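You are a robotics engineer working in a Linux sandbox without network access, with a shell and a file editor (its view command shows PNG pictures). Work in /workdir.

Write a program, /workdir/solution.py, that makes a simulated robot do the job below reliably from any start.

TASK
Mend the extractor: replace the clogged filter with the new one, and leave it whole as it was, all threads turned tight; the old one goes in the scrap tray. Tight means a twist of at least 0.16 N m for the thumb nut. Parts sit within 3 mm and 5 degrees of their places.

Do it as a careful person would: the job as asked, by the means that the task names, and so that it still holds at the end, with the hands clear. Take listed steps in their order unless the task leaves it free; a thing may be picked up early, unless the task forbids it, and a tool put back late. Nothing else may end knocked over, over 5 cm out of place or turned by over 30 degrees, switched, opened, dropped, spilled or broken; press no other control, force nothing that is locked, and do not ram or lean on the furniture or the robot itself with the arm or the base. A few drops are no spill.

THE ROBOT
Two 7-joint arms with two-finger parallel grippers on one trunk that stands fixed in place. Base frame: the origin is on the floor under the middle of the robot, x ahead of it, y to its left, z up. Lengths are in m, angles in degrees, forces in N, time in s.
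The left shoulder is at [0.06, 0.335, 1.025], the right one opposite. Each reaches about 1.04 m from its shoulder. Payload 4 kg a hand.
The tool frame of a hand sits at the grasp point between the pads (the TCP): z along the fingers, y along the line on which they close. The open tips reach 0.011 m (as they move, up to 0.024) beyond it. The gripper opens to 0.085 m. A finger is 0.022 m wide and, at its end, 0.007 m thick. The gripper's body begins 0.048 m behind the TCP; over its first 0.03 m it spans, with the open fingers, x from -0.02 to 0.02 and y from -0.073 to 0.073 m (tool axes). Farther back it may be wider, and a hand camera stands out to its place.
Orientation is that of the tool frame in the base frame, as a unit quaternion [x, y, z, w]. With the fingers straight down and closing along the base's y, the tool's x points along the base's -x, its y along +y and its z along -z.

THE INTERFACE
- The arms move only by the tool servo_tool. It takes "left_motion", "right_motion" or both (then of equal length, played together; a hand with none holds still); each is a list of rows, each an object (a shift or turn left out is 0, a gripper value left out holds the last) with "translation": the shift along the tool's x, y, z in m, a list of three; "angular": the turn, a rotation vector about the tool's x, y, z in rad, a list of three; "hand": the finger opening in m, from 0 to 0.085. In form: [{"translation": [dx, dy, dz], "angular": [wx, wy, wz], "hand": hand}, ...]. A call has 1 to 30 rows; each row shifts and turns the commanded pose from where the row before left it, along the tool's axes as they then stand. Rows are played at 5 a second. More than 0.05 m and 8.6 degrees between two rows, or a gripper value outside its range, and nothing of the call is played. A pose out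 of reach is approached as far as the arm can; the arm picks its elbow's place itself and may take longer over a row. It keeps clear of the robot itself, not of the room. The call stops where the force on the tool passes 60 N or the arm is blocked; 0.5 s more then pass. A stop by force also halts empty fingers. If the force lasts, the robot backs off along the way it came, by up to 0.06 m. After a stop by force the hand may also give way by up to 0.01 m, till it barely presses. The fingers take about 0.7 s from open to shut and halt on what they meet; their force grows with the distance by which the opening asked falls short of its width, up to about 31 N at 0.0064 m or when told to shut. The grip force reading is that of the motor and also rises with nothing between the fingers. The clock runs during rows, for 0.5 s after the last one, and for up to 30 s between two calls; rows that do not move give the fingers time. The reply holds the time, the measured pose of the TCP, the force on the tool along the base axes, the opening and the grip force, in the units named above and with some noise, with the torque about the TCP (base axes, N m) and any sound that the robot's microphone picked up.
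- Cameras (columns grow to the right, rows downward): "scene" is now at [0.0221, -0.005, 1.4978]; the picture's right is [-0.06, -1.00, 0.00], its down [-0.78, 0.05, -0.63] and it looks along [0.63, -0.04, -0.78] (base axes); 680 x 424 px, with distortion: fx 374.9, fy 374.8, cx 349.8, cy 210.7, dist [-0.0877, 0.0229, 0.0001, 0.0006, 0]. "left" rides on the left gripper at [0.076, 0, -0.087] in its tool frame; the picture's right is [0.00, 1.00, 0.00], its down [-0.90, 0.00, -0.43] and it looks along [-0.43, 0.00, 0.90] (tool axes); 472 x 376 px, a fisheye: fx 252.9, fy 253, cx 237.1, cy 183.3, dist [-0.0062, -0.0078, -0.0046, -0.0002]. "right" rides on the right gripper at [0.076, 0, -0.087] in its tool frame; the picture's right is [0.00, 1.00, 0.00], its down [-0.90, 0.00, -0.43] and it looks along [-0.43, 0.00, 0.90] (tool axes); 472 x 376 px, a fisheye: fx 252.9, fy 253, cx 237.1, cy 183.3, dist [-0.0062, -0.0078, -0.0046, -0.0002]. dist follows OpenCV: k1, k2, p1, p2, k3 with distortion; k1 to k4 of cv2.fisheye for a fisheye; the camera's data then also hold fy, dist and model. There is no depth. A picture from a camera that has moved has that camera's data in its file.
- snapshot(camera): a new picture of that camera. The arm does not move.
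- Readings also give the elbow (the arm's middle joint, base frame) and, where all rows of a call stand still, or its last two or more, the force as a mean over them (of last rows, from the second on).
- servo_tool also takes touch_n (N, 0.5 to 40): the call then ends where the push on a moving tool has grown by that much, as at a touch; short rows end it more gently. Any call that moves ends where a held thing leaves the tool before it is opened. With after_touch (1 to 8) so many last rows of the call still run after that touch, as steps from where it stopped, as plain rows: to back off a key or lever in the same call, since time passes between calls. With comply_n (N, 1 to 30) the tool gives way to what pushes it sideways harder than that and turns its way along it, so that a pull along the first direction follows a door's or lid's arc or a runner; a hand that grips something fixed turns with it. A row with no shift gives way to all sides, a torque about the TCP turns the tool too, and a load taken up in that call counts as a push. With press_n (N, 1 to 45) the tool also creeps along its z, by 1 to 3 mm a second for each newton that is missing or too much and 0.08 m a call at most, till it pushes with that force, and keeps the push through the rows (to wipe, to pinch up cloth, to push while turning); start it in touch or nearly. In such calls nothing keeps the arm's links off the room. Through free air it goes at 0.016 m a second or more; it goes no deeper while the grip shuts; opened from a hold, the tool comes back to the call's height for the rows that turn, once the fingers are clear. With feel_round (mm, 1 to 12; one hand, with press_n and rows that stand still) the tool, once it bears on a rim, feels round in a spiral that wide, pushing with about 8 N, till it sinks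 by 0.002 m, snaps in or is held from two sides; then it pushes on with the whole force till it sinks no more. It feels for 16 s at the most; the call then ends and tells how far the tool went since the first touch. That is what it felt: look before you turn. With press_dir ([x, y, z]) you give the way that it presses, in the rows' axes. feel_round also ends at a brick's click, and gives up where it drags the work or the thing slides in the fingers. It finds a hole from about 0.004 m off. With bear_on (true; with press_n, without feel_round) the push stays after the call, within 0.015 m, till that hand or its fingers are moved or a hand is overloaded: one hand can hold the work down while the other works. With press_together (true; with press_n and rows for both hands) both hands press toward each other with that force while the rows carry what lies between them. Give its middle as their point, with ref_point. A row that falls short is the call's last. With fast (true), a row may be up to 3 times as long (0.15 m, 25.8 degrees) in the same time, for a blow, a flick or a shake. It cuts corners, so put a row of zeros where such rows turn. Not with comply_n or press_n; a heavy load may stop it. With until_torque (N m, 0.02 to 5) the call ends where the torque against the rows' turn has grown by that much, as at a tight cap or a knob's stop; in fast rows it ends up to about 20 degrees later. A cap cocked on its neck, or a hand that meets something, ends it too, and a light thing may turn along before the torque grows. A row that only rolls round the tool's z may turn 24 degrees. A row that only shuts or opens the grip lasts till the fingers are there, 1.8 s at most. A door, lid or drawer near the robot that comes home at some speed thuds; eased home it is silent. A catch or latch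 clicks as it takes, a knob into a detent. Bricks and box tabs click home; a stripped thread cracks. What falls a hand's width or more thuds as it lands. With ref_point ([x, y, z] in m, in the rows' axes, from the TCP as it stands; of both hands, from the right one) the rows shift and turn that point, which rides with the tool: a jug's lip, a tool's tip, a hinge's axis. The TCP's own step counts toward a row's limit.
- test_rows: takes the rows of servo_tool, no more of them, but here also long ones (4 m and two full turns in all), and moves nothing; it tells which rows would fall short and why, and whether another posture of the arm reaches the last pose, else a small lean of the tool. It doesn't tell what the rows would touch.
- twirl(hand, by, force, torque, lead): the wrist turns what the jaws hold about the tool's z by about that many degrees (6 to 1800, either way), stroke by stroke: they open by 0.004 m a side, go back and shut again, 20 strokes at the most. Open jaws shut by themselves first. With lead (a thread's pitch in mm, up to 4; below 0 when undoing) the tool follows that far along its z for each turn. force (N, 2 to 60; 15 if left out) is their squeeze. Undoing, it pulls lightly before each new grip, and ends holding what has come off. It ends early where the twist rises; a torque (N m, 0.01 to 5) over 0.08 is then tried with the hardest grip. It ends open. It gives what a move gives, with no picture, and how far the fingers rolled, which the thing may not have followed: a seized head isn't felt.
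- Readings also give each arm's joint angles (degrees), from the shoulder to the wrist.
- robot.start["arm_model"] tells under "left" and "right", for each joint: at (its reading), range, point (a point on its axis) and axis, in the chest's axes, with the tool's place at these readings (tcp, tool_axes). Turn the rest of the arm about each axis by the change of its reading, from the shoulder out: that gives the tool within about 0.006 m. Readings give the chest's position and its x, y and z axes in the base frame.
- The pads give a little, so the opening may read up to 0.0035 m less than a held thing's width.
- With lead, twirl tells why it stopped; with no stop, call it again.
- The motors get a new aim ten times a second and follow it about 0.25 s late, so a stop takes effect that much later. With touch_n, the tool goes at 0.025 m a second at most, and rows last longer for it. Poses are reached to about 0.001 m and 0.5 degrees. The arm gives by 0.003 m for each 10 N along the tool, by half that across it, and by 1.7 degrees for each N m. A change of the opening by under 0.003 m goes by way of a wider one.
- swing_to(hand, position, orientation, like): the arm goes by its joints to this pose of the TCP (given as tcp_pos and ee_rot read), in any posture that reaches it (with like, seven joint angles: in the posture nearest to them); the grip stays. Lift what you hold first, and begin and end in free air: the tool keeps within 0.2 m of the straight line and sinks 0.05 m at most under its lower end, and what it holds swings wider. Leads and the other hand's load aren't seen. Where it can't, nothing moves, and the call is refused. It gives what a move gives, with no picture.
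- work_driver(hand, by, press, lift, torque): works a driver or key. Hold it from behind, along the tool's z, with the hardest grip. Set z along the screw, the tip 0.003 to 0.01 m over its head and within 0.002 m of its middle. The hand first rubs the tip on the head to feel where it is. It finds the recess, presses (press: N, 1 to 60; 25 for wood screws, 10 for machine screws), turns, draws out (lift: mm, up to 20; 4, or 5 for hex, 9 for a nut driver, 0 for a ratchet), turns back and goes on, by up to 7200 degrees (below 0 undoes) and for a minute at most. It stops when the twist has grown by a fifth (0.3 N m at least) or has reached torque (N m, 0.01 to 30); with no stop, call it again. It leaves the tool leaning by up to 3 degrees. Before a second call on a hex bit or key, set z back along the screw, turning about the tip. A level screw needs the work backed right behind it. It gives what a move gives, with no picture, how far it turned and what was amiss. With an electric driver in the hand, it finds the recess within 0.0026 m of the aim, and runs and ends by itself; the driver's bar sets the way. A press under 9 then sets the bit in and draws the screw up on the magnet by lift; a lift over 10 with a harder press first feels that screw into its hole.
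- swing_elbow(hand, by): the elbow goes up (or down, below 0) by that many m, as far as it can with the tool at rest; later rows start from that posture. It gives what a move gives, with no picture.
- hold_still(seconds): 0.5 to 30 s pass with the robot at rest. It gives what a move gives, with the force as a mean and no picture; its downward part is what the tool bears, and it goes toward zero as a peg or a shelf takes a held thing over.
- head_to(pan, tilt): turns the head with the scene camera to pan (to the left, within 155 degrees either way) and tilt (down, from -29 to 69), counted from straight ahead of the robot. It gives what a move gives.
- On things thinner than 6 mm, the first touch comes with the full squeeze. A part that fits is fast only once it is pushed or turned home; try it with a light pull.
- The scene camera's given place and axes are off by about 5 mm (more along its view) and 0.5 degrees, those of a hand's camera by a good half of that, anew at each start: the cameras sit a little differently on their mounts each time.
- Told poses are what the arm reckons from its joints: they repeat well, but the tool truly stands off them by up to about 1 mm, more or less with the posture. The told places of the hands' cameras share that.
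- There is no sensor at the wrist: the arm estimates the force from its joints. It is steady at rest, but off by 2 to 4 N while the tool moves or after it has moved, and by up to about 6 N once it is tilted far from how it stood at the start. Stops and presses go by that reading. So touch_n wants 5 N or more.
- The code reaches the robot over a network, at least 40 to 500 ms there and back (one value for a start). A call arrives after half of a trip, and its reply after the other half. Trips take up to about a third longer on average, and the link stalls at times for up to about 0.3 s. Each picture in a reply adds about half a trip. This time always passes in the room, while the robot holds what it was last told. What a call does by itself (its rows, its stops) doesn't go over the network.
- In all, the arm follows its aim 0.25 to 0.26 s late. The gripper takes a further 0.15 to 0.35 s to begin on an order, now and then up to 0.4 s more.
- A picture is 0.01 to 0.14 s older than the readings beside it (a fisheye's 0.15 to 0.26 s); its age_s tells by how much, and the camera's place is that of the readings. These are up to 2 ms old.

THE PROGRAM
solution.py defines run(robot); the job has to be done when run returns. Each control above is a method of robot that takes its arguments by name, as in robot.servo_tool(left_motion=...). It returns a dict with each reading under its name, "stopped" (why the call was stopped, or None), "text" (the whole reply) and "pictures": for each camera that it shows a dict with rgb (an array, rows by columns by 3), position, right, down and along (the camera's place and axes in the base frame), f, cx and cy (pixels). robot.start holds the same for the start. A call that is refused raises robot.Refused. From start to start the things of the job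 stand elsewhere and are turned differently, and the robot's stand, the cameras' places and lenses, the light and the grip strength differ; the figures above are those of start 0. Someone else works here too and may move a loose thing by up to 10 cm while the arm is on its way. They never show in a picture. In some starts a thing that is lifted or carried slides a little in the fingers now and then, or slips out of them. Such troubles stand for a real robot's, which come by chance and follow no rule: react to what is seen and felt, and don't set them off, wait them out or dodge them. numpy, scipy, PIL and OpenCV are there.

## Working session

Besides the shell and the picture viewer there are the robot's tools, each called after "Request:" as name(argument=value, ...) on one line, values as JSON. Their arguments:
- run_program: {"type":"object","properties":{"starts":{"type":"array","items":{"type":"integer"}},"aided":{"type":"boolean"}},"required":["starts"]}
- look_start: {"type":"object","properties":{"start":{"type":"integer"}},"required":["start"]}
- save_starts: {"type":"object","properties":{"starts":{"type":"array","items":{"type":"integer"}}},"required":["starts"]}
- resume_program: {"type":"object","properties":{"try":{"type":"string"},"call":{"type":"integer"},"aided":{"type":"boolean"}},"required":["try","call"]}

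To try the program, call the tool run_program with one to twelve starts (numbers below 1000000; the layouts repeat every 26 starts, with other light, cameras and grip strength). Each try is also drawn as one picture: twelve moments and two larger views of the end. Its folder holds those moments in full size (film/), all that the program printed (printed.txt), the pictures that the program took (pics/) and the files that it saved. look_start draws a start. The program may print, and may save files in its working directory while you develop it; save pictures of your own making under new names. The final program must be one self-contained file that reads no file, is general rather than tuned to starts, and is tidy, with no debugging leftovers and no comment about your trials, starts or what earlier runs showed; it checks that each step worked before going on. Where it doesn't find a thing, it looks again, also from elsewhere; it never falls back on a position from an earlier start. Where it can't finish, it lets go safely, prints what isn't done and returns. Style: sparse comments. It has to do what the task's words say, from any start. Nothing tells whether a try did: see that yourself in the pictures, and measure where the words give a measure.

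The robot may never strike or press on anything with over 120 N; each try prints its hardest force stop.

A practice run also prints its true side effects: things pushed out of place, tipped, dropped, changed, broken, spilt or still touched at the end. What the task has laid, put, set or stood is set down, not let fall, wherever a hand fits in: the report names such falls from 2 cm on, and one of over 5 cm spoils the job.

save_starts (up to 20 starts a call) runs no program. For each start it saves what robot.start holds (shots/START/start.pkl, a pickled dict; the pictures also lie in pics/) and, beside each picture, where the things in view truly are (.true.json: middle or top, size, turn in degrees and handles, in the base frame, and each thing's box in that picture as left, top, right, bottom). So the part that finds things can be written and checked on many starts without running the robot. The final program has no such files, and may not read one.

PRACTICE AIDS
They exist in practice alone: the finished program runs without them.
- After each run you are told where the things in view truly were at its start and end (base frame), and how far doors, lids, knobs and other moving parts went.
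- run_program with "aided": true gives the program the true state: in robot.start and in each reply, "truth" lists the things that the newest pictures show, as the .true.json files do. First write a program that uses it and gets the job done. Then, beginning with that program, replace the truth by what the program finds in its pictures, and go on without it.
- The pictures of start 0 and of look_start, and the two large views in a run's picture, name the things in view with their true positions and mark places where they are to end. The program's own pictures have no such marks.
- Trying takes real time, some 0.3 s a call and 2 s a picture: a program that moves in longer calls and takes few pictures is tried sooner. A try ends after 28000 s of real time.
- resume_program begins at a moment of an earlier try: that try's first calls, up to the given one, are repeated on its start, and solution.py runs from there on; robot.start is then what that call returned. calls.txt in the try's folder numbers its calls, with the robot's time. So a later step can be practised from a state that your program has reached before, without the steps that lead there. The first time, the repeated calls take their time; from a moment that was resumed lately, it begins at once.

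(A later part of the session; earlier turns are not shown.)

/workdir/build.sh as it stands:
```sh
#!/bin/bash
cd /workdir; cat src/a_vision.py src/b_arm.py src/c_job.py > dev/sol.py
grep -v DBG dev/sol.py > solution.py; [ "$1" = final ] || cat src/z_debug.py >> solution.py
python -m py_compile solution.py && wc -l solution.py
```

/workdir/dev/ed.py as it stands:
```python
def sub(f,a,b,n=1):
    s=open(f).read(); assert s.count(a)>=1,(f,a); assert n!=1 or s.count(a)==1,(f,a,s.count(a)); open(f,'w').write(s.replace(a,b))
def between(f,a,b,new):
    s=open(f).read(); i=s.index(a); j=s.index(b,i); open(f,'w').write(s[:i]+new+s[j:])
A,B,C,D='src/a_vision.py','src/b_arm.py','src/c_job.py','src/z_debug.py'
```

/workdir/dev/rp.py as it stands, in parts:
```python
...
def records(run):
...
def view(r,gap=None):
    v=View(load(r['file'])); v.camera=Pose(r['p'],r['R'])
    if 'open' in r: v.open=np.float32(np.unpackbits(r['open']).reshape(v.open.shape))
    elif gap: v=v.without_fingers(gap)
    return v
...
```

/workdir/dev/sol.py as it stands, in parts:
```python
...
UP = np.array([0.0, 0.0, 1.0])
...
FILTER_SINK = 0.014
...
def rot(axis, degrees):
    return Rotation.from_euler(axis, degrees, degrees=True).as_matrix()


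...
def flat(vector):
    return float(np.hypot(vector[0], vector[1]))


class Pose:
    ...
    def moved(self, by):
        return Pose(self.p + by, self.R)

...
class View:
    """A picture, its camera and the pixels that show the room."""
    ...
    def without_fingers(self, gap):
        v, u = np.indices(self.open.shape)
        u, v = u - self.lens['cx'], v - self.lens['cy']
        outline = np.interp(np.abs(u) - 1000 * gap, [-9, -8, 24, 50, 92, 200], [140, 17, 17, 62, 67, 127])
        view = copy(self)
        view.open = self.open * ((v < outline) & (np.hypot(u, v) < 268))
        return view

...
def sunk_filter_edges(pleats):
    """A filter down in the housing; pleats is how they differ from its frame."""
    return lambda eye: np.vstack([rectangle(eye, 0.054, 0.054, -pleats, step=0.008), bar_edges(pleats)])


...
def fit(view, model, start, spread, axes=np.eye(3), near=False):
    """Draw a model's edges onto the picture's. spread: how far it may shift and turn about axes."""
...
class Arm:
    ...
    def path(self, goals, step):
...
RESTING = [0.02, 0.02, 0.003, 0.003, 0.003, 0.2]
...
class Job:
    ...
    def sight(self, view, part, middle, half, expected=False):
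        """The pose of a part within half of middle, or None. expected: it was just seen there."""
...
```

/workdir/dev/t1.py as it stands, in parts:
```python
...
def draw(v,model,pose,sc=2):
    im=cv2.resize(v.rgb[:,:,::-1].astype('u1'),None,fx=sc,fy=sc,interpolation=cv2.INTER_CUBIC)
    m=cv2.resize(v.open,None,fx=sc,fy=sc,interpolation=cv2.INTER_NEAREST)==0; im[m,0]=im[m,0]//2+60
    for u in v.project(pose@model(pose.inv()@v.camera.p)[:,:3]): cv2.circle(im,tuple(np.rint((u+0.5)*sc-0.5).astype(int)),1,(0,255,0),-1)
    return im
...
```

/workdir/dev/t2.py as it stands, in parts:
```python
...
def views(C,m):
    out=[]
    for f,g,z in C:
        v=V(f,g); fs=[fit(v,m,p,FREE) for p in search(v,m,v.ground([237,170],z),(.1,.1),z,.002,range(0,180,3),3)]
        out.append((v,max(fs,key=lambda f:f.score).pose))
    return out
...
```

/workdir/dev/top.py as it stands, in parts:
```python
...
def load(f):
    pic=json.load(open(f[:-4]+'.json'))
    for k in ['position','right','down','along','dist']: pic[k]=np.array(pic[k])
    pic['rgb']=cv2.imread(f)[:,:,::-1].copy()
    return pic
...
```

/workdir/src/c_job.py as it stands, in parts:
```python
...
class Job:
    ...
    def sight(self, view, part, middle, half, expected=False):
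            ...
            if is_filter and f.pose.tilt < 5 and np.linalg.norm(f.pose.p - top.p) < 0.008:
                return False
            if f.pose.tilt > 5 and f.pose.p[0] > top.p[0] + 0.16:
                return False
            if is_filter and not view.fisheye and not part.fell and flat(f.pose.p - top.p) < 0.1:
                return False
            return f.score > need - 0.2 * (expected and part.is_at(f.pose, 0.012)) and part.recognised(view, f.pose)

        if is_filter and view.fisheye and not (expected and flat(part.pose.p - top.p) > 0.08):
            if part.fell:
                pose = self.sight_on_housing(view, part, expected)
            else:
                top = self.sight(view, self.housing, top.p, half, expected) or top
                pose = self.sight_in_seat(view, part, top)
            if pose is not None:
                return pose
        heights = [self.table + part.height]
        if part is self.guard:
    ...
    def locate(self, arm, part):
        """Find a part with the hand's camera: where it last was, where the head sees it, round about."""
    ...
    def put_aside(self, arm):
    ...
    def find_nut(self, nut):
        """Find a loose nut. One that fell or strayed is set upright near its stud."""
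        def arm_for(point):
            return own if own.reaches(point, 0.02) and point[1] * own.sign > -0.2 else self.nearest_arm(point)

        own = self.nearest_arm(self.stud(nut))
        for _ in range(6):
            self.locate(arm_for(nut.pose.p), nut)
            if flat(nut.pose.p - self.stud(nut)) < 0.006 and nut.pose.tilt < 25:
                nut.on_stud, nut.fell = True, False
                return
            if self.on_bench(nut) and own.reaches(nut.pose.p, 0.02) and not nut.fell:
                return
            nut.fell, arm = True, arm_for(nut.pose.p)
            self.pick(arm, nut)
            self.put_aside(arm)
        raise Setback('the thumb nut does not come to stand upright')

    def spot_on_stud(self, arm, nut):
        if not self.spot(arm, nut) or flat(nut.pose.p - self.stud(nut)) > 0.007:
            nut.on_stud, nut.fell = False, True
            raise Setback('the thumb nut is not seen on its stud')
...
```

```bash
cd /workdir && cat > dev/t51.py <<'E'
import sys,json,glob; sys.path[:0]=['dev']
from rp import *
import sol
def mk():
    j=Job(Fake); j.table=0.74
    j.housing.pose=Pose([0.648,-0.005,0.818],rot('z',-90))
    j.guard.pose=Pose([0.748,-0.299,0.744],rot('z',90))
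    j.new.pose=Pose([0.591,-0.224,0.752],rot('z',73))
    j.tray.pose=Pose([0.61,0.203,0.77],rot('z',-10))
    j.old.pose=Pose([0.599,0.206,0.756],rot('z',-10))
    j.nuts[0].pose=Pose([0.532,0.068,0.758]); j.nuts[1].pose=Pose([0.701,-0.147,0.758])
    for n in j.nuts: n.on_stud=False
    return j
if __name__=='__main__':
  for f in ('214','224'):
    for d in ([0,0,0],[0.002,0,0],[0,0.002,0],[0,0,0.003],[0,0,-0.003],[-0.002,0,0],[0,-0.002,0]):
        j=mk()
        v=View(load(f'runs/036_start325/pics/{f}_right.png')); v.camera.p+=d; v=v.without_fingers(0.085)
        h=j.sight(v,j.housing,j.housing.pose.p,(0.16,0.16),False)
        p=j.sight(v,j.new,j.new.pose.p,(0.16,0.16),False)
        print(f,d,'housing',h and (h.p.round(3),round(h.yaw),round(h.tilt)),'filter',p and (p.p.round(3),round(p.yaw),round(p.tilt)))
        if h is not None:
            ff=fit(v,housing_edges,h,RESTING,near=True); print('   ',ff.score,ff.seen)
            ff=fit(v, sunk_filter_edges(j.new.pleats), h.moved(-FILTER_SINK*UP), [0.0003] * 3 + [0.001] * 3); print('   sunk',ff.score,ff.seen)
            cv2.imwrite('dev/m.png',draw(v,housing_edges,h,2))
E
python dev/t51.py
```

```text
214 [0, 0, 0] housing (array([ 0.818, -0.134,  0.817]), 104, 0) filter (array([ 0.818, -0.134,  0.803]), -76, 0)
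    0.6884191897277222 0.4026548672566372
   sunk 0.36524437612597105 0.7619047619047619
214 [0.002, 0, 0] housing None filter (array([ 0.591, -0.22 ,  0.752]), 73, 0)
214 [0, 0.002, 0] housing (array([ 0.818, -0.132,  0.817]), 104, 0) filter (array([ 0.818, -0.132,  0.803]), -76, 0)
    0.688419189728282 0.4026548672566372
   sunk 0.36524437612610633 0.7619047619047619
214 [0, 0, 0.003] housing None filter (array([ 0.589, -0.22 ,  0.755]), 73, 0)
214 [0, 0, -0.003] housing (array([ 0.821, -0.144,  0.814]), 104, 0) filter (array([ 0.821, -0.144,  0.8  ]), -76, 0)
    0.7119347585106729 0.42035398230088494
   sunk 0.38097860710604103 0.7619047619047619
214 [-0.002, 0, 0] housing (array([ 0.816, -0.134,  0.817]), 104, 0) filter (array([ 0.816, -0.134,  0.803]), -76, 0)
    0.6884191897280503 0.4026548672566372
   sunk 0.3652443761260672 0.7619047619047619
214 [0, -0.002, 0] housing (array([ 0.818, -0.136,  0.817]), 104, 0) filter (array([ 0.818, -0.136,  0.803]), -76, 0)
    0.6884191897284373 0.4026548672566372
   sunk 0.3652443761260259 0.7619047619047619
224 [0, 0, 0] housing None filter (array([ 0.589, -0.22 ,  0.753]), 73, 0)
224 [0.002, 0, 0] housing None filter (array([ 0.591, -0.22 ,  0.753]), 73, 0)
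224 [0, 0.002, 0] housing None filter (array([ 0.589, -0.218,  0.753]), 73, 0)
224 [0, 0, 0.003] housing None filter (array([ 0.589, -0.22 ,  0.755]), 73, 0)
224 [0, 0, -0.003] housing None filter (array([ 0.589, -0.22 ,  0.75 ]), 73, 0)
224 [-0.002, 0, 0] housing None filter (array([ 0.587, -0.22 ,  0.753]), 73, 0)
224 [0, -0.002, 0] housing None filter (array([ 0.589, -0.222,  0.753]), 73, 0)
```

```bash
cd /workdir && sed -n 140,700p src/a_vision.py
```

```text
            v = b * s + 2 * k[3] * a * b + k[2] * (r2 + 2 * b * b)
        return np.stack([lens['cx'] + lens['f'] * u, lens['cy'] + lens['fy'] * v], -1)

    def ground(self, pixel, z):
        """The point at height z that a pixel shows."""
        lens = self.lens
        K = np.array([[lens['f'], 0, lens['cx']], [0, lens['fy'], lens['cy']], [0, 0, 1]])
        undo = cv2.fisheye.undistortPoints if self.fisheye else cv2.undistortPoints
        xy = undo(np.array([[pixel]], float), K, np.array(lens['dist'], float))
        ray = self.camera.R @ np.append(xy, 1)
        return self.camera.p + ray * (z - self.camera.p[2]) / min(ray[2], -1e-3)

    def read(self, uv, image=None):
        image = self.rgb if image is None else image
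        grid = uv.reshape(len(uv), -1, 2).astype(np.float32)
        return cv2.remap(image, grid, None, cv2.INTER_LINEAR).reshape(uv.shape[:-1] + image.shape[2:])

    def shows(self, uv):
        return self.read(uv, self.open) > 0.99

    def colour(self, points):
        uv = self.project(points)
        seen = self.shows(uv)
        return np.median(self.read(uv)[seen], axis=0) + 1 if seen.sum() > 3 else np.full(3, np.nan)

    def plan(self, middle, half, z, cell):
        """The picture as seen from above: ground points, their colours, which are in sight."""
        x, y = (middle[i] + np.arange(-half[i], half[i], cell) for i in (0, 1))
        points = np.stack(np.broadcast_arrays(x[:, None], y[None, :], z), -1)
        uv = self.project(points)
        return points, self.read(uv), self.shows(uv)


# ---------------------------------------------------------------- the parts' edges
# A part's frame has its origin in the middle of its top face, z up and x along the line of the
# studs. Edges run anticlockwise; an edge's key is the way the colour changes from its left to its
# right (zero: any way).

ANY = np.zeros(3)
LIGHTER = np.ones(3) / np.sqrt(3)
REDDER = np.array([1.0, -0.7, -0.3])


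def line(a, b, key, step=0.005):
    a, b = np.array(a, float), np.array(b, float)
    length = np.linalg.norm(b - a)
    n = max(1, round(length / step))
    points = a + np.outer((np.arange(n) + 0.5) / n, b - a)
    return np.hstack([points, np.tile(np.r_[(b - a) / length, key], (n, 1))])


def rectangle(eye, hx, hy, key, depth=0.0, trim=0.004, step=0.005):
    """Outline of a block: where the eye sees a side face, the outline is that face's foot."""
    corners = np.array([[hx, -hy], [hx, hy], [-hx, hy], [-hx, -hy], [hx, -hy]])
    sides = []
    for a, b in zip(corners, corners[1:]):
        t = (b - a) / np.linalg.norm(b - a)
        z = -depth if (eye[:2] - a) @ [t[1], -t[0]] > 0 else 0.0
        sides.append(line([*(a + trim * t), z], [*(b - trim * t), z], key, step))
    return np.vstack(sides)


def circle(eye, radius, key, top=0.0, depth=0.0, n=24):
    angle = 2 * np.pi * np.arange(n) / n
    c, s = np.cos(angle), np.sin(angle)
    facing = eye[0] * c + eye[1] * s > radius
    z = top - depth * (facing if eye[2] > top else ~facing)
    return np.column_stack([radius * c, radius * s, z, -s, c, 0 * c, np.tile(key, (n, 1))])


def drum(eye, radius, top, bottom, n):
    """Outline of an upright cylinder, seen from any side."""
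    edges = []
    for z, outward in ((top, 1), (bottom, -1)):
        rim = circle(eye, radius, ANY, z, n=n)
        edges.append(rim[(rim[:, :2] @ eye[:2] > radius ** 2) != ((eye[2] - z) * outward > 0)])
    if flat(eye) > abs(eye[2]):
        for angle in np.arctan2(eye[1], eye[0]) + np.arccos(radius / flat(eye)) * np.array([-1, 1]):
            x, y = radius * np.cos(angle), radius * np.sin(angle)
            edges.append(line([x, y, top], [x, y, bottom], ANY, 0.0025))
    return np.vstack(edges)


def shifted(edges, by):
    return edges + np.r_[by, np.zeros(6)]


def guard_edges(eye):
    bar = [line([x, a, 0], [x, b, 0], ANY) for x in (-0.003, 0.003)
           for a, b in ((-0.055, -0.024), (0.024, 0.055))]
    return np.vstack([rectangle(eye, 0.083, 0.066, ANY), rectangle(eye, 0.0589, 0.0578, ANY),
                      circle(eye, 0.0115, LIGHTER, 0.019, 0.015), *bar])


def closed_extractor_edges(eye):
    tops = [np.array([x, 0, NUT_HEIGHT]) for x in (-STUD, STUD)]
    nuts = [shifted(circle(eye - top, NUT_RADIUS, -REDDER, 0.0, DISC, 32), top) for top in tops]
    return np.vstack([guard_edges(eye), *nuts])


def housing_edges(eye):
    rim = rectangle(eye, 0.084, 0.068, ANY, trim=0.007, step=0.004)
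    beyond = ((eye - rim[:, :3])[:, :2] * rim[:, [4, 3]] * [1, -1]).sum(1) / eye[2]
    recess = shifted(rectangle(eye, 0.0597, 0.0597, LIGHTER), -0.0018 * UP)
    return np.vstack([rim[(beyond < 0) | (beyond > 0.15)], recess])


def bar_edges(key):
    return np.vstack([line([a * s, -0.005 * s, 0], [b * s, -0.005 * s, 0], key, 0.003)
                      for s in (-1, 1) for a, b in ((-0.052, -0.024), (0.024, 0.052))])


def new_filter_edges(eye):
    outline = rectangle(eye, 0.059, 0.059, LIGHTER, 0.012, step=0.004)
    if eye[2] > 0.4:
        return np.vstack([outline, bar_edges(LIGHTER)])
    ends = [line([0.054 * s, a * s, 0], [0.054 * s, b * s, 0], ANY, 0.004)
            for s in (-1, 1) for a, b in ((-0.05, -0.008), (0.008, 0.05))]
    return np.vstack([outline, bar_edges(ANY), *ends])


def sunk_filter_edges(pleats):
    """A filter down in the housing; pleats is how they differ from its frame."""
    return lambda eye: np.vstack([rectangle(eye, 0.054, 0.054, -pleats, step=0.008), bar_edges(pleats)])


def framed_filter_edges(pleats, outer_step, inner_step):
    return lambda eye: np.vstack([rectangle(eye, 0.059, 0.059, ANY, 0.012, step=outer_step),
                                  rectangle(eye, 0.054, 0.054, -pleats, step=inner_step), bar_edges(pleats)])


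def nut_edges(eye):
    collar = drum(eye, COLLAR, -DISC, -NUT_HEIGHT, 24)
    rays = eye - collar[:, :3]
    at_disc = collar[:, :2] * rays[:, 2:] - rays[:, :2] * (DISC + collar[:, 2:3])
    edges = [drum(eye, NUT_RADIUS, 0.0, -DISC, 40),
             collar[np.linalg.norm(at_disc, axis=1) > (NUT_RADIUS + 0.0005) * np.abs(rays[:, 2])]]
    if abs(eye[2]) > 0.4 * flat(eye):
        edges.append(circle(eye, 0.003, ANY, -NUT_HEIGHT * (eye[2] < 0), n=12))
    return np.vstack(edges)


NUT_RIMS = [np.vstack([circle(UP, radius, ANY, z)[:, :3] for z in ends])
            for radius, ends in ((NUT_RADIUS, (0.0, -DISC)), (COLLAR, (-DISC, -NUT_HEIGHT)))]


def tray_edges(eye):
    return rectangle(eye, 0.095, 0.080, -REDDER, 0.024, trim=0.015, step=0.007)


# ---------------------------------------------------------------- finding and fitting

Fit = namedtuple('Fit', 'pose score seen')


def strength(slope, key):
    return np.where(key.any(-1), (slope * key).sum(-1), np.linalg.norm(slope, axis=-1))


def fit(view, model, start, spread, axes=np.eye(3), near=False):
    """Draw a model's edges onto the picture's. spread: how far it may shift and turn about axes."""
    reaches = ((3, 2.5, 2, 1.5, 1.5) if near else (6, 4, 2.5, 2, 1.5)) if view.fisheye else (2, 1.5, 1.5)
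    frame = np.kron(np.eye(2), start.R.T @ axes)
    pose, prior = start, frame / np.square(spread) @ frame.T
    for reach in reaches:
        edges = model(pose.inv() @ view.camera.p)
        uv = view.project(pose @ edges[:, :3])
        along = view.project(pose @ (edges[:, :3] + 1e-4 * edges[:, 3:6])) - uv
        along /= np.linalg.norm(along, axis=1, keepdims=True) + 1e-12
        normal = along[:, ::-1] * [-1, 1]
        seen = view.shows(uv + 2 * normal) & view.shows(uv - 2 * normal)
        if seen.sum() < 12:
            return Fit(start, 0.0, 0.0)
        edges, uv, along, normal = edges[seen], uv[seen], along[seen], normal[seen]
        offsets = np.arange(-reach - 1, reach + 1.1, 0.5)
        across = uv[:, None] + offsets[:, None] * normal[:, None]
        profile = sum(view.read(across + k * along[:, None]) for k in (-1.5, -0.5, 0.5, 1.5)) / 4
        slope = strength(profile[:, 2:] - profile[:, :-2], edges[:, None, 6:])
        before, here, after = slope[:, :-2], slope[:, 1:-1], slope[:, 2:]
        peaks = np.where((here >= before) & (here > after), here, 0)
        offsets = offsets[2:-2]
        i = np.arange(len(uv)), np.argmax(peaks / (1 + (offsets / reach) ** 2), axis=1)
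        bend = np.minimum(before[i] - 2 * here[i] + after[i], -1e-6)
        miss = offsets[i[1]] + np.clip(0.25 * (before[i] - after[i]) / bend, -0.25, 0.25)
        trust = np.clip((peaks[i] - 2.5) / 7, 0, 1)
        J = np.column_stack([((view.project(pose.nudged(d) @ edges[:, :3]) - uv) * normal).sum(1)
                             for d in 1e-5 * np.eye(6)]) / 1e-5
        strayed = start.inv() @ pose
        strayed, step = np.r_[strayed.p, to_vec(strayed.R)], np.zeros(6)
        for scale in np.geomspace(reach, reach / 4, 6):
            weight = trust / (1 + ((miss - J @ step) / scale) ** 2)
            step = np.linalg.solve(J.T * weight @ J + prior, J.T * weight @ miss - prior @ strayed)
        pose = pose.nudged(step)
    return Fit(pose, float(np.mean(trust * np.exp(-((miss - J @ step) / 0.9) ** 2))), float(seen.mean()))


def merit(found):
    return found.score * found.seen ** 0.3


def best_fits(view, model, starts, spread, count=16):
    """Fits from rough starts: the most promising ones are drawn on twice more."""
    fits = sorted((fit(view, model, start, spread) for start in starts), key=merit)[-count:]
    for near in (False, True):
        fits = [fit(view, model, found.pose, spread, near=near) for found in fits]
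    return fits


def search(view, model, middle, half, z, cell, yaws, count=5):
    """Likely level poses of a model at height z within a rectangle."""
    pad = int(0.135 / cell)
    points, rgb, seen = view.plan(middle, np.add(half, pad * cell), z, cell)
    rgb = cv2.GaussianBlur(rgb, (0, 0), 0.7)
    gx, gy = (cv2.Sobel(rgb, -1, *d, scale=1 / 8) for d in ((0, 1), (1, 0)))
    seen = cv2.erode(np.uint8(seen), np.ones((5, 5))) > 0
    maps = {}

    def response(sector, key):
        if (sector, *key) not in maps:
            a = np.radians(10.0 * sector)
            across = np.maximum(strength(gx * np.cos(a) + gy * np.sin(a), key), 0) ** 2
            along = strength(gy * np.cos(a) - gx * np.sin(a), key) ** 2
            match = np.clip((across - along) / (across + along + 30), 0, 1).astype(np.float32)
            maps[(sector, *key)] = np.where(seen, cv2.dilate(match, np.ones((2, 2))), np.float32(0.3))
        return maps[(sector, *key)]

    h, w = np.array(seen.shape) - 2 * pad
    best, best_yaw = np.zeros((h, w), np.float32), np.zeros((h, w))
    eye = view.camera.p - [middle[0], middle[1], z]
    for yaw in yaws:
        R = rot('z', yaw)
        edges = model(eye @ R)[::2]
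        p, t = edges[:, :3] @ R.T, edges[:, 3:6] @ R.T
        cells = np.rint((eye[:2] + (p - eye)[:, :2] * eye[2] / (eye[2] - p[:, 2:])) / cell).astype(int)
        sectors = np.rint(np.degrees(np.arctan2(-t[:, 0], t[:, 1])) / 10).astype(int) % 36
        score = np.zeros((h, w), np.float32)
        for (i, j), sector, key in zip(np.clip(cells + pad, 0, 2 * pad), sectors, edges[:, 6:]):
            score += response(sector, key)[i:i + h, j:j + w]
        best_yaw[score > best] = yaw
        best = np.maximum(best, score)
    poses, near = [], int(0.012 / cell)
    for _ in range(count):
        i, j = np.unravel_index(np.argmax(best), best.shape)
        poses.append(Pose(points[i + pad, j + pad], rot('z', best_yaw[i, j])))
        best[max(i - near, 0):i + near + 1, max(j - near, 0):j + near + 1] = 0
    return poses


Patch = namedtuple('Patch', 'middle mask pale')


def orange_patches(view):
    """Orange patches, each with the mask of all that may be orange under a sheen."""
    r, g, b = np.moveaxis(cv2.GaussianBlur(view.rgb, (0, 0), 0.8), -1, 0)
    orange = (r > 50) & (g < 0.68 * r) & (b < 0.48 * r) & (g - b > 0.13 * (r - b)) & (view.open > 0)
    pale = (g < 0.72 * r) & (b < 0.66 * r) & (g - b > 0.1 * (r - b))
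    orange = cv2.morphologyEx(np.uint8(orange), cv2.MORPH_OPEN, np.ones((3, 3)))
    count, labels, _, middles = cv2.connectedComponentsWithStats(orange)
    return (Patch(middles[i], labels == i, pale) for i in range(1, count))


def nut_silhouette(view, pose):
    mask = np.zeros_like(view.open)
    for rims in NUT_RIMS:
        hull = cv2.convexHull(np.int32(16 * np.clip(view.project(pose @ rims), -2000, 2000)))
        cv2.fillConvexPoly(mask, hull, 1, shift=4)
    return mask * view.open > 0


def laid_over(view, pose, pixel):
    """A nut's pose, shifted level so that its silhouette has its middle at this pixel."""
    moments = cv2.moments(np.uint8(nut_silhouette(view, pose)))
    middle = np.array([moments['m10'], moments['m01']]) / moments['m00'] if moments['m00'] else pixel
    return pose.moved(view.ground(pixel, pose.p[2]) - view.ground(middle, pose.p[2]))


def overlap(view, pose, patch):
    mask = nut_silhouette(view, pose)
    return np.count_nonzero(mask & patch.pale) / np.count_nonzero(mask | patch.mask)


def mottling(view, pose):
    """How uneven a nut's top face looks; it is plain unless the collar points up."""
    face = np.vstack([circle(UP, radius, ANY)[:, :3] for radius in (0.0055, 0.007, 0.0085, 0.01)])
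    uv = view.project(pose @ face)
    seen = view.read(uv)[view.shows(uv)].sum(-1) + 1
    return min(np.ptp(np.percentile(seen, [5, 95])) / np.median(seen), 0.45) if len(seen) else 0.45


def grid(xs, ys, z=0.0):
    return np.array([[x, y, z] for x in xs for y in ys])


SHIFTS = grid((-0.005, 0, 0.005), (-0.005, 0, 0.005))


def pleats_and_bar(view, pose):
    pleats = grid(np.linspace(-0.045, 0.045, 7), (-0.04, -0.03, -0.02, 0.02, 0.03, 0.04))
    bar = grid(np.outer((-1, 1), np.linspace(0.03, 0.05, 6)).ravel(), [0])
    return view.colour(pose @ pleats), view.colour(pose @ bar)


def frame_contrast(view, pose):
    """How much of a dark filter's outline has the light bench just beyond it, from 0 to 1."""
    eye = pose.inv() @ view.camera.p
    on, beyond = (view.project(pose @ rectangle(eye, half, half, ANY, depth, half - 0.05)[:, :3])
                  for half, depth in ((0.0565, 0.0), (0.0615, 0.012)))
    seen = view.shows(on) & view.shows(beyond)
    dark = np.fmax(view.read(on).mean(-1), pleats_and_bar(view, pose)[0].mean())
    return np.clip((view.read(beyond).mean(-1) - dark) / 30, 0, 1) @ seen / max(seen.sum(), 1)


def along_bar(view, pose):
    """A filter's pose or its quarter turn: the one whose x runs across the pleats in the picture."""
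    steps = np.linspace(-0.048, 0.048, 49)
    uv = view.project(pose @ grid(steps, steps).reshape(49, 49, 3))
    shade = np.ma.masked_array(view.read(uv).sum(-1), ~view.shows(uv))
    along, across = (np.median(np.r_[np.abs(np.diff(shade, axis=k).mean(1 - k)).compressed(), 0]) for k in (0, 1))
    return pose.turned(90) if across > along else pose


def same_pleats(first, second, corners):
    """Whether the pleats within these corners of the first view stand alike in the second."""
    def ripple(view):
        slope = np.abs(cv2.Sobel(cv2.GaussianBlur(np.log(view.rgb.mean(-1) + 4), (0, 0), 0.8), -1, 0, 1))
        return slope - cv2.GaussianBlur(slope, (0, 0), 3)

    inside = cv2.erode(first.open - first.without(corners).open, np.ones((17, 17))) > 0
    a, b = ripple(first)[inside], ripple(second)
    match = [np.corrcoef(a, np.roll(b, shift, 0)[inside])[0, 1] for shift in range(-9, 10)]
    return max(match[8:11]) >= max(*match, 0.3)


def looks_new(view, pose):
    pleats, bar = pleats_and_bar(view, pose)
    return pleats[2] > 0.7 * pleats[0] and 1.15 * bar.mean() < pleats.mean() < 135


def looks_clogged(view, pose):
    pleats, bar = pleats_and_bar(view, pose)
    return pleats[2] / pleats[0] < 0.78 * bar[2] / bar[0] and pleats[1] > 0.55 * pleats[0]


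def looks_red(view, pose):
    r, g, b = view.colour(pose @ np.vstack([grid((-0.085, 0.085), np.linspace(-0.06, 0.06, 9)),
                                            grid(np.linspace(-0.07, 0.07, 9), (-0.072, 0.072))]))
    return max(g, b) < 0.6 * r
```

```bash
cd /workdir && python - <<'E'
import sys; sys.path[:0]=['dev']
from ed import *
sub(C,"""        if is_filter and view.fisheye and not (expected and flat(part.pose.p - top.p) > 0.08):
""","""        if is_filter and view.fisheye and (flat(part.pose.p - top.p) < 0.08 or (part.fell and not expected)):
""")
sub(C,"""        else:
            self.put_aside(arm)
        return False

    def fit_guard""","""        else:
            self.put_aside(arm)
            self.locate(arm, self.housing)
        return False

    def fit_guard""")
E
./build.sh final && python dev/t51.py 2>&1 | grep -v '^ ' | cut -c1-150
cat > dev/t52.py <<'E'
import sys,glob; sys.path[:0]=['dev']
from rp import *
n=0;far=0
for f in sorted(glob.glob('runs/*/views.pkl')):
    run=f.split('/')[1]
    try: R=records(run)
    except Exception as e: continue
    for r in R:
        if 'parts' not in r or 'filter' not in r['part'] or r['last'] is None: continue
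        h=r['parts'][0][0]
        if h is None or 'scene' in r['file']: continue
        fell=r['parts'][r['index']][1]; n+=1
        if not fell and flat(r['last'][0]-h[0])>0.08:
            far+=1
            if r['got'] is not None and r['got'][0][2]>r['table']+0.05: print(run,r['n'],r['part'],r['last'][0].round(3),r['got'][0].round(3),h[0].round(3))
print(n,far)
E
python dev/t52.py
```

```text
1674 solution.py
214 [0, 0, 0] housing (array([ 0.818, -0.134,  0.817]), 104, 0) filter (array([ 0.589, -0.22 ,  0.752]), 73, 0)
214 [0.002, 0, 0] housing None filter (array([ 0.591, -0.22 ,  0.752]), 73, 0)
214 [0, 0.002, 0] housing (array([ 0.818, -0.132,  0.817]), 104, 0) filter (array([ 0.589, -0.218,  0.752]), 73, 0)
214 [0, 0, 0.003] housing None filter (array([ 0.589, -0.22 ,  0.755]), 73, 0)
214 [0, 0, -0.003] housing (array([ 0.821, -0.144,  0.814]), 104, 0) filter (array([ 0.589, -0.22 ,  0.75 ]), 73, 0)
214 [-0.002, 0, 0] housing (array([ 0.816, -0.134,  0.817]), 104, 0) filter (array([ 0.587, -0.22 ,  0.752]), 73, 0)
214 [0, -0.002, 0] housing (array([ 0.818, -0.136,  0.817]), 104, 0) filter (array([ 0.589, -0.222,  0.752]), 73, 0)
224 [0, 0, 0] housing None filter (array([ 0.589, -0.22 ,  0.753]), 73, 0)
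224 [0.002, 0, 0] housing None filter (array([ 0.591, -0.22 ,  0.753]), 73, 0)
224 [0, 0.002, 0] housing None filter (array([ 0.589, -0.218,  0.753]), 73, 0)
224 [0, 0, 0.003] housing None filter (array([ 0.589, -0.22 ,  0.755]), 73, 0)
224 [0, 0, -0.003] housing None filter (array([ 0.589, -0.22 ,  0.75 ]), 73, 0)
224 [-0.002, 0, 0] housing None filter (array([ 0.587, -0.22 ,  0.753]), 73, 0)
224 [0, -0.002, 0] housing None filter (array([ 0.589, -0.222,  0.753]), 73, 0)
013_start0 690 new filter [0.641 0.044 0.842] [0.658 0.047 0.828] [0.547 0.242 0.816]
013_start0 696 new filter [ 0.505 -0.048  0.756] [0.642 0.043 0.841] [0.547 0.242 0.816]
013_start0 702 new filter [ 0.503 -0.082  0.767] [0.641 0.041 0.841] [0.547 0.242 0.816]
013_start0 708 new filter [0.641 0.041 0.841] [0.668 0.045 0.807] [0.547 0.242 0.816]
013_start0 726 new filter [0.642 0.044 0.842] [0.658 0.047 0.828] [0.547 0.242 0.816]
013_start0 735 new filter [0.658 0.047 0.828] [0.671 0.044 0.812] [0.547 0.242 0.816]
933 447
```

```bash
cd /workdir && cp solution.py dev/final_037.py && rm -rf dev/src_037 && cp -r src dev/src_037 && md5sum solution.py && diff dev/final_036.py solution.py
```

```text
a595fd467d6c4b13112a2c61c9ba9b1d  solution.py
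939c939
<         if is_filter and view.fisheye and not (expected and flat(part.pose.p - top.p) > 0.08):
---
>         if is_filter and view.fisheye and (flat(part.pose.p - top.p) < 0.08 or (part.fell and not expected)):
1584a1585
>             self.locate(arm, self.housing)
```

Request:
run_program(starts=[325,336,337,338,339,340,341,342,343,344,345,346])

```text
start 325: the program ran to its end; ended at 973 s after 411 calls; force stops 0; side effects: none; picture: runs/038_start325/film.png
truly, at the start (base frame, m): new filter middle [0.588, -0.224, 0.752], turned 73.0 degrees; filter guard middle [0.648, -0.005, 0.83], turned -90.0 degrees; thumb nut middle [0.648, 0.068, 0.831], turned -90.0 degrees; thumb nut middle [0.648, -0.078, 0.831], turned -90.0 degrees; clogged filter middle [0.648, -0.005, 0.804], turned -90.0 degrees; scrap top [0.61, 0.203, 0.744], turned -100.0 degrees; scrap tray middle [0.61, 0.203, 0.755], turned -100.0 degrees; fume extractor middle [0.648, -0.005, 0.787], turned -90.0 degrees
truly, at the end (base frame, m): new filter middle [0.649, -0.004, 0.804], turned 90.0 degrees; filter guard middle [0.649, -0.005, 0.83], turned -90.0 degrees; thumb nut middle [0.648, 0.068, 0.831], turned -51.0 degrees; thumb nut middle [0.648, -0.078, 0.831], turned -57.0 degrees; clogged filter middle [0.598, 0.205, 0.756], turned -100.0 degrees; scrap top [0.61, 0.203, 0.744], turned -100.0 degrees; green lead middle [0.523, 0.472, 0.742]; pink mailer left front ear middle [0.52, -0.51, 0.741], turned to -0.0 degrees (shut 90.0, open 0.0); pink mailer left inner wall middle [0.598, -0.44, 0.741], turned to -0.0 degrees (shut 90.0, open 0.0); pink mailer left wall top middle [0.598, -0.47, 0.741], turned to -0.0 degrees (shut 90.0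, open 0.0); pink mailer left outer wall middle [0.598, -0.501, 0.741], turned to -0.0 degrees (shut 90.0, open 0.0); green plug middle [0.501, 0.594, 0.746], turned -86.0 degrees; red lead middle [0.623, 0.472, 0.742]; green plug middle [0.545, 0.594, 0.746], turned -98.0 degrees; pink mailer front wall middle [0.519, -0.615, 0.741], turned to 0.0 degrees (shut 90.0, open 0.0); red plug middle [0.601, 0.594, 0.746], turned -82.0 degrees
truly, parts that move: pink mailer left front ear turns from 90 (shut) to 0 (open) degrees: -0 at the start, -0 to -0 on the way, -0 at the end; pink mailer left inner wall turns from 90 (shut) to 0 (open) degrees: -0 at the start, -0 to -0 on the way, -0 at the end; pink mailer left wall top turns from 90 (shut) to 0 (open) degrees: -0 at the start, -0 to -0 on the way, -0 at the end; pink mailer left outer wall turns from 90 (shut) to 0 (open) degrees: -0 at the start, -0 to -0 on the way, -0 at the end; pink mailer front wall turns from 90 (shut) to 0 (open) degrees: 0 at the start, 0 to 0 on the way, 0 at the end; pink mailer left back ear turns from 90 (shut) to 0 (open) degrees: 0 at the start, 0 to 0 on the way, 0 at the end; pink mailer left lid wing turns from 90 (shut) to 0 (open) degrees: 0 at the start, 0 to 0 on the way, 0 at the end; pink mailer lid turns from 90 (shut) to 0 (open) degrees: -0 at the start, -0 to -0 on the way, -0 at the end
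Done: find the parts.
Done: calibrate the right camera.
Done: calibrate the left camera.
Done: take off the left thumb nut.
Done: take off the right thumb nut.
Done: take off the guard.
Done: put the clogged filter in the scrap tray.
Done: fit the new filter.
Done: fit the guard.
Done: fit and tighten the right thumb nut.
Done: fit and tighten the left thumb nut.
Done: see that the clogged filter is still in the scrap tray.
Done: clear the left hand.
Done: clear the right hand.

start 336: the program ran to its end; ended at 986 s after 424 calls; force stops 0; side effects: none; picture: runs/038_start336/film.png
truly, at the start (base frame, m): new filter middle [0.664, -0.253, 0.752], turned 35.0 degrees; filter guard middle [0.648, -0.005, 0.83], turned -90.0 degrees; thumb nut middle [0.648, 0.068, 0.831], turned -90.0 degrees; thumb nut middle [0.648, -0.078, 0.831], turned -90.0 degrees; clogged filter middle [0.648, -0.005, 0.804], turned -90.0 degrees; scrap top [0.603, 0.192, 0.744], turned -97.0 degrees; scrap tray middle [0.603, 0.192, 0.755], turned -97.0 degrees; pink mailer left inner wall middle [0.598, -0.44, 0.741], turned to -0.0 degrees (shut 90.0, open 0.0); fume extractor middle [0.648, -0.005, 0.787], turned -90.0 degrees; pink mailer left wall top middle [0.598, -0.47, 0.741], turned to -0.0 degrees (shut 90.0, open 0.0); pink mailer left front ear middle [0.52, -0.51, 0.741], turned to -0.0 degrees (shut 90.0, open 0.0); pink mailer left outer wall middle [0.598, -0.501, 0.741], turned to -0.0 degrees (shut 90.0, open 0.0)
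truly, at the end (base frame, m): new filter middle [0.649, -0.009, 0.804], turned 88.0 degrees; filter guard middle [0.649, -0.009, 0.83], turned -92.0 degrees; thumb nut middle [0.651, 0.064, 0.831], turned -59.0 degrees; thumb nut middle [0.646, -0.082, 0.831], turned -50.0 degrees; clogged filter middle [0.59, 0.194, 0.756], turned -96.0 degrees; scrap top [0.603, 0.192, 0.744], turned -97.0 degrees; green lead middle [0.523, 0.472, 0.742]; pink mailer left front ear middle [0.52, -0.51, 0.741], turned to -0.0 degrees (shut 90.0, open 0.0); pink mailer left inner wall middle [0.598, -0.44, 0.741], turned to -0.0 degrees (shut 90.0, open 0.0); pink mailer left wall top middle [0.598, -0.47, 0.741], turned to -0.0 degrees (shut 90.0, open 0.0); green plug middle [0.501, 0.594, 0.746], turned -86.0 degrees; pink mailer left outer wall middle [0.598, -0.501, 0.741], turned to -0.0 degrees (shut 90.0, open 0.0); red lead middle [0.623, 0.472, 0.742]; green plug middle [0.545, 0.594, 0.746], turned -98.0 degrees; pink mailer front wall middle [0.519, -0.615, 0.741], turned to 0.0 degrees (shut 90.0, open 0.0); red plug middle [0.601, 0.594, 0.746], turned -82.0 degrees
truly, parts that move: pink mailer left inner wall turns from 90 (shut) to 0 (open) degrees: -0 at the start, -0 to -0 on the way, -0 at the end; pink mailer left wall top turns from 90 (shut) to 0 (open) degrees: -0 at the start, -0 to -0 on the way, -0 at the end; pink mailer left front ear turns from 90 (shut) to 0 (open) degrees: -0 at the start, -0 to -0 on the way, -0 at the end; pink mailer left outer wall turns from 90 (shut) to 0 (open) degrees: -0 at the start, -0 to -0 on the way, -0 at the end; pink mailer front wall turns from 90 (shut) to 0 (open) degrees: 0 at the start, 0 to 0 on the way, 0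 at the end; pink mailer left back ear turns from 90 (shut) to 0 (open) degrees: 0 at the start, 0 to 0 on the way, 0 at the end; pink mailer left lid wing turns from 90 (shut) to 0 (open) degrees: 0 at the start, 0 to 0 on the way, 0 at the end
Done: find the parts.
Done: calibrate the right camera.
Done: calibrate the left camera.
Done: take off the left thumb nut.
Done: take off the right thumb nut.
Done: take off the guard.
Done: put the clogged filter in the scrap tray.
Done: fit the new filter.
Done: fit the guard.
Done: fit and tighten the right thumb nut.
Done: fit and tighten the left thumb nut.
Done: see that the clogged filter is still in the scrap tray.
Done: clear the left hand.
Done: clear the right hand.

start 337: the program ran to its end; ended at 1054 s after 423 calls; force stops 0; side effects: none; picture: runs/038_start337/film.png
truly, at the start (base frame, m): new filter middle [0.736, -0.309, 0.752], turned 88.0 degrees; filter guard middle [0.698, -0.105, 0.83], turned -90.0 degrees; thumb nut middle [0.698, -0.032, 0.831], turned -90.0 degrees; thumb nut middle [0.698, -0.178, 0.831], turned -90.0 degrees; clogged filter middle [0.698, -0.105, 0.804], turned -90.0 degrees; scrap top [0.673, 0.096, 0.744], turned -95.0 degrees; scrap tray middle [0.673, 0.096, 0.755], turned -95.0 degrees; fume extractor middle [0.698, -0.105, 0.787], turned -90.0 degrees
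truly, at the end (base frame, m): new filter middle [0.697, -0.105, 0.804], turned 90.0 degrees; filter guard middle [0.698, -0.105, 0.83], turned -90.0 degrees; thumb nut middle [0.697, -0.032, 0.831], turned 128.0 degrees; thumb nut middle [0.697, -0.178, 0.831], turned -57.0 degrees; clogged filter middle [0.662, 0.098, 0.756], turned -95.0 degrees; scrap top [0.673, 0.096, 0.744], turned -95.0 degrees; green lead middle [0.573, 0.372, 0.742]; green plug middle [0.551, 0.494, 0.746], turned -86.0 degrees; green plug middle [0.595, 0.494, 0.746], turned -98.0 degrees; red plug middle [0.651, 0.494, 0.746], turned -82.0 degrees; red lead middle [0.673, 0.372, 0.742]; pink mailer left front ear middle [0.57, -0.609, 0.741], turned to -0.0 degrees (shut 90.0, open 0.0); pink mailer left inner wall middle [0.648, -0.54, 0.741], turned to -0.0 degrees (shut 90.0, open 0.0); pink mailer left wall top middle [0.648, -0.57, 0.741], turned to -0.0 degrees (shut 90.0, open 0.0); red plug middle [0.695, 0.494, 0.746], turned -96.0 degrees; pink mailer left outer wall middle [0.648, -0.601, 0.741], turned to -0.0 degrees (shut 90.0, open 0.0)
truly, parts that move: pink mailer left front ear turns from 90 (shut) to 0 (open) degrees: -0 at the start, -0 to -0 on the way, -0 at the end; pink mailer left inner wall turns from 90 (shut) to 0 (open) degrees: -0 at the start, -0 to -0 on the way, -0 at the end; pink mailer left wall top turns from 90 (shut) to 0 (open) degrees: -0 at the start, -0 to -0 on the way, -0 at the end; pink mailer left outer wall turns from 90 (shut) to 0 (open) degrees: -0 at the start, -0 to -0 on the way, -0 at the end; pink mailer front wall turns from 90 (shut) to 0 (open) degrees: 0 at the start, 0 to 0 on the way, 0 at the end; pink mailer left back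 ear turns from 90 (shut) to 0 (open) degrees: 0 at the start, 0 to 0 on the way, 0 at the end; pink mailer left lid wing turns from 90 (shut) to 0 (open) degrees: 0 at the start, 0 to 0 on the way, 0 at the end
Done: find the parts.
Done: calibrate the right camera.
Done: calibrate the left camera.
Done: take off the left thumb nut.
Done: take off the right thumb nut.
Done: take off the guard.
Done: put the clogged filter in the scrap tray.
Done: fit the new filter.
Done: fit the guard.
Done: fit and tighten the right thumb nut.
Done: fit and tighten the left thumb nut.
Done: see that the clogged filter is still in the scrap tray.
Done: clear the left hand.
Done: clear the right hand.

start 338: the program ran to its end; ended at 931 s after 419 calls; force stops 0; side effects: none; picture: runs/038_start338/film.png
truly, at the start (base frame, m): new filter middle [0.57, -0.232, 0.752], turned 46.0 degrees; filter guard middle [0.648, 0.045, 0.83], turned -90.0 degrees; thumb nut middle [0.648, 0.118, 0.831], turned -90.0 degrees; thumb nut middle [0.648, -0.028, 0.831], turned -90.0 degrees; clogged filter middle [0.648, 0.045, 0.804], turned -90.0 degrees; scrap top [0.608, 0.272, 0.744], turned -86.0 degrees; scrap tray middle [0.608, 0.272, 0.755], turned -86.0 degrees; fume extractor middle [0.648, 0.045, 0.787], turned -90.0 degrees; green lead middle [0.523, 0.522, 0.742]; red lead middle [0.623, 0.522, 0.742]; pink mailer left inner wall middle [0.598, -0.39, 0.741], turned to -0.0 degrees (shut 90.0, open 0.0)
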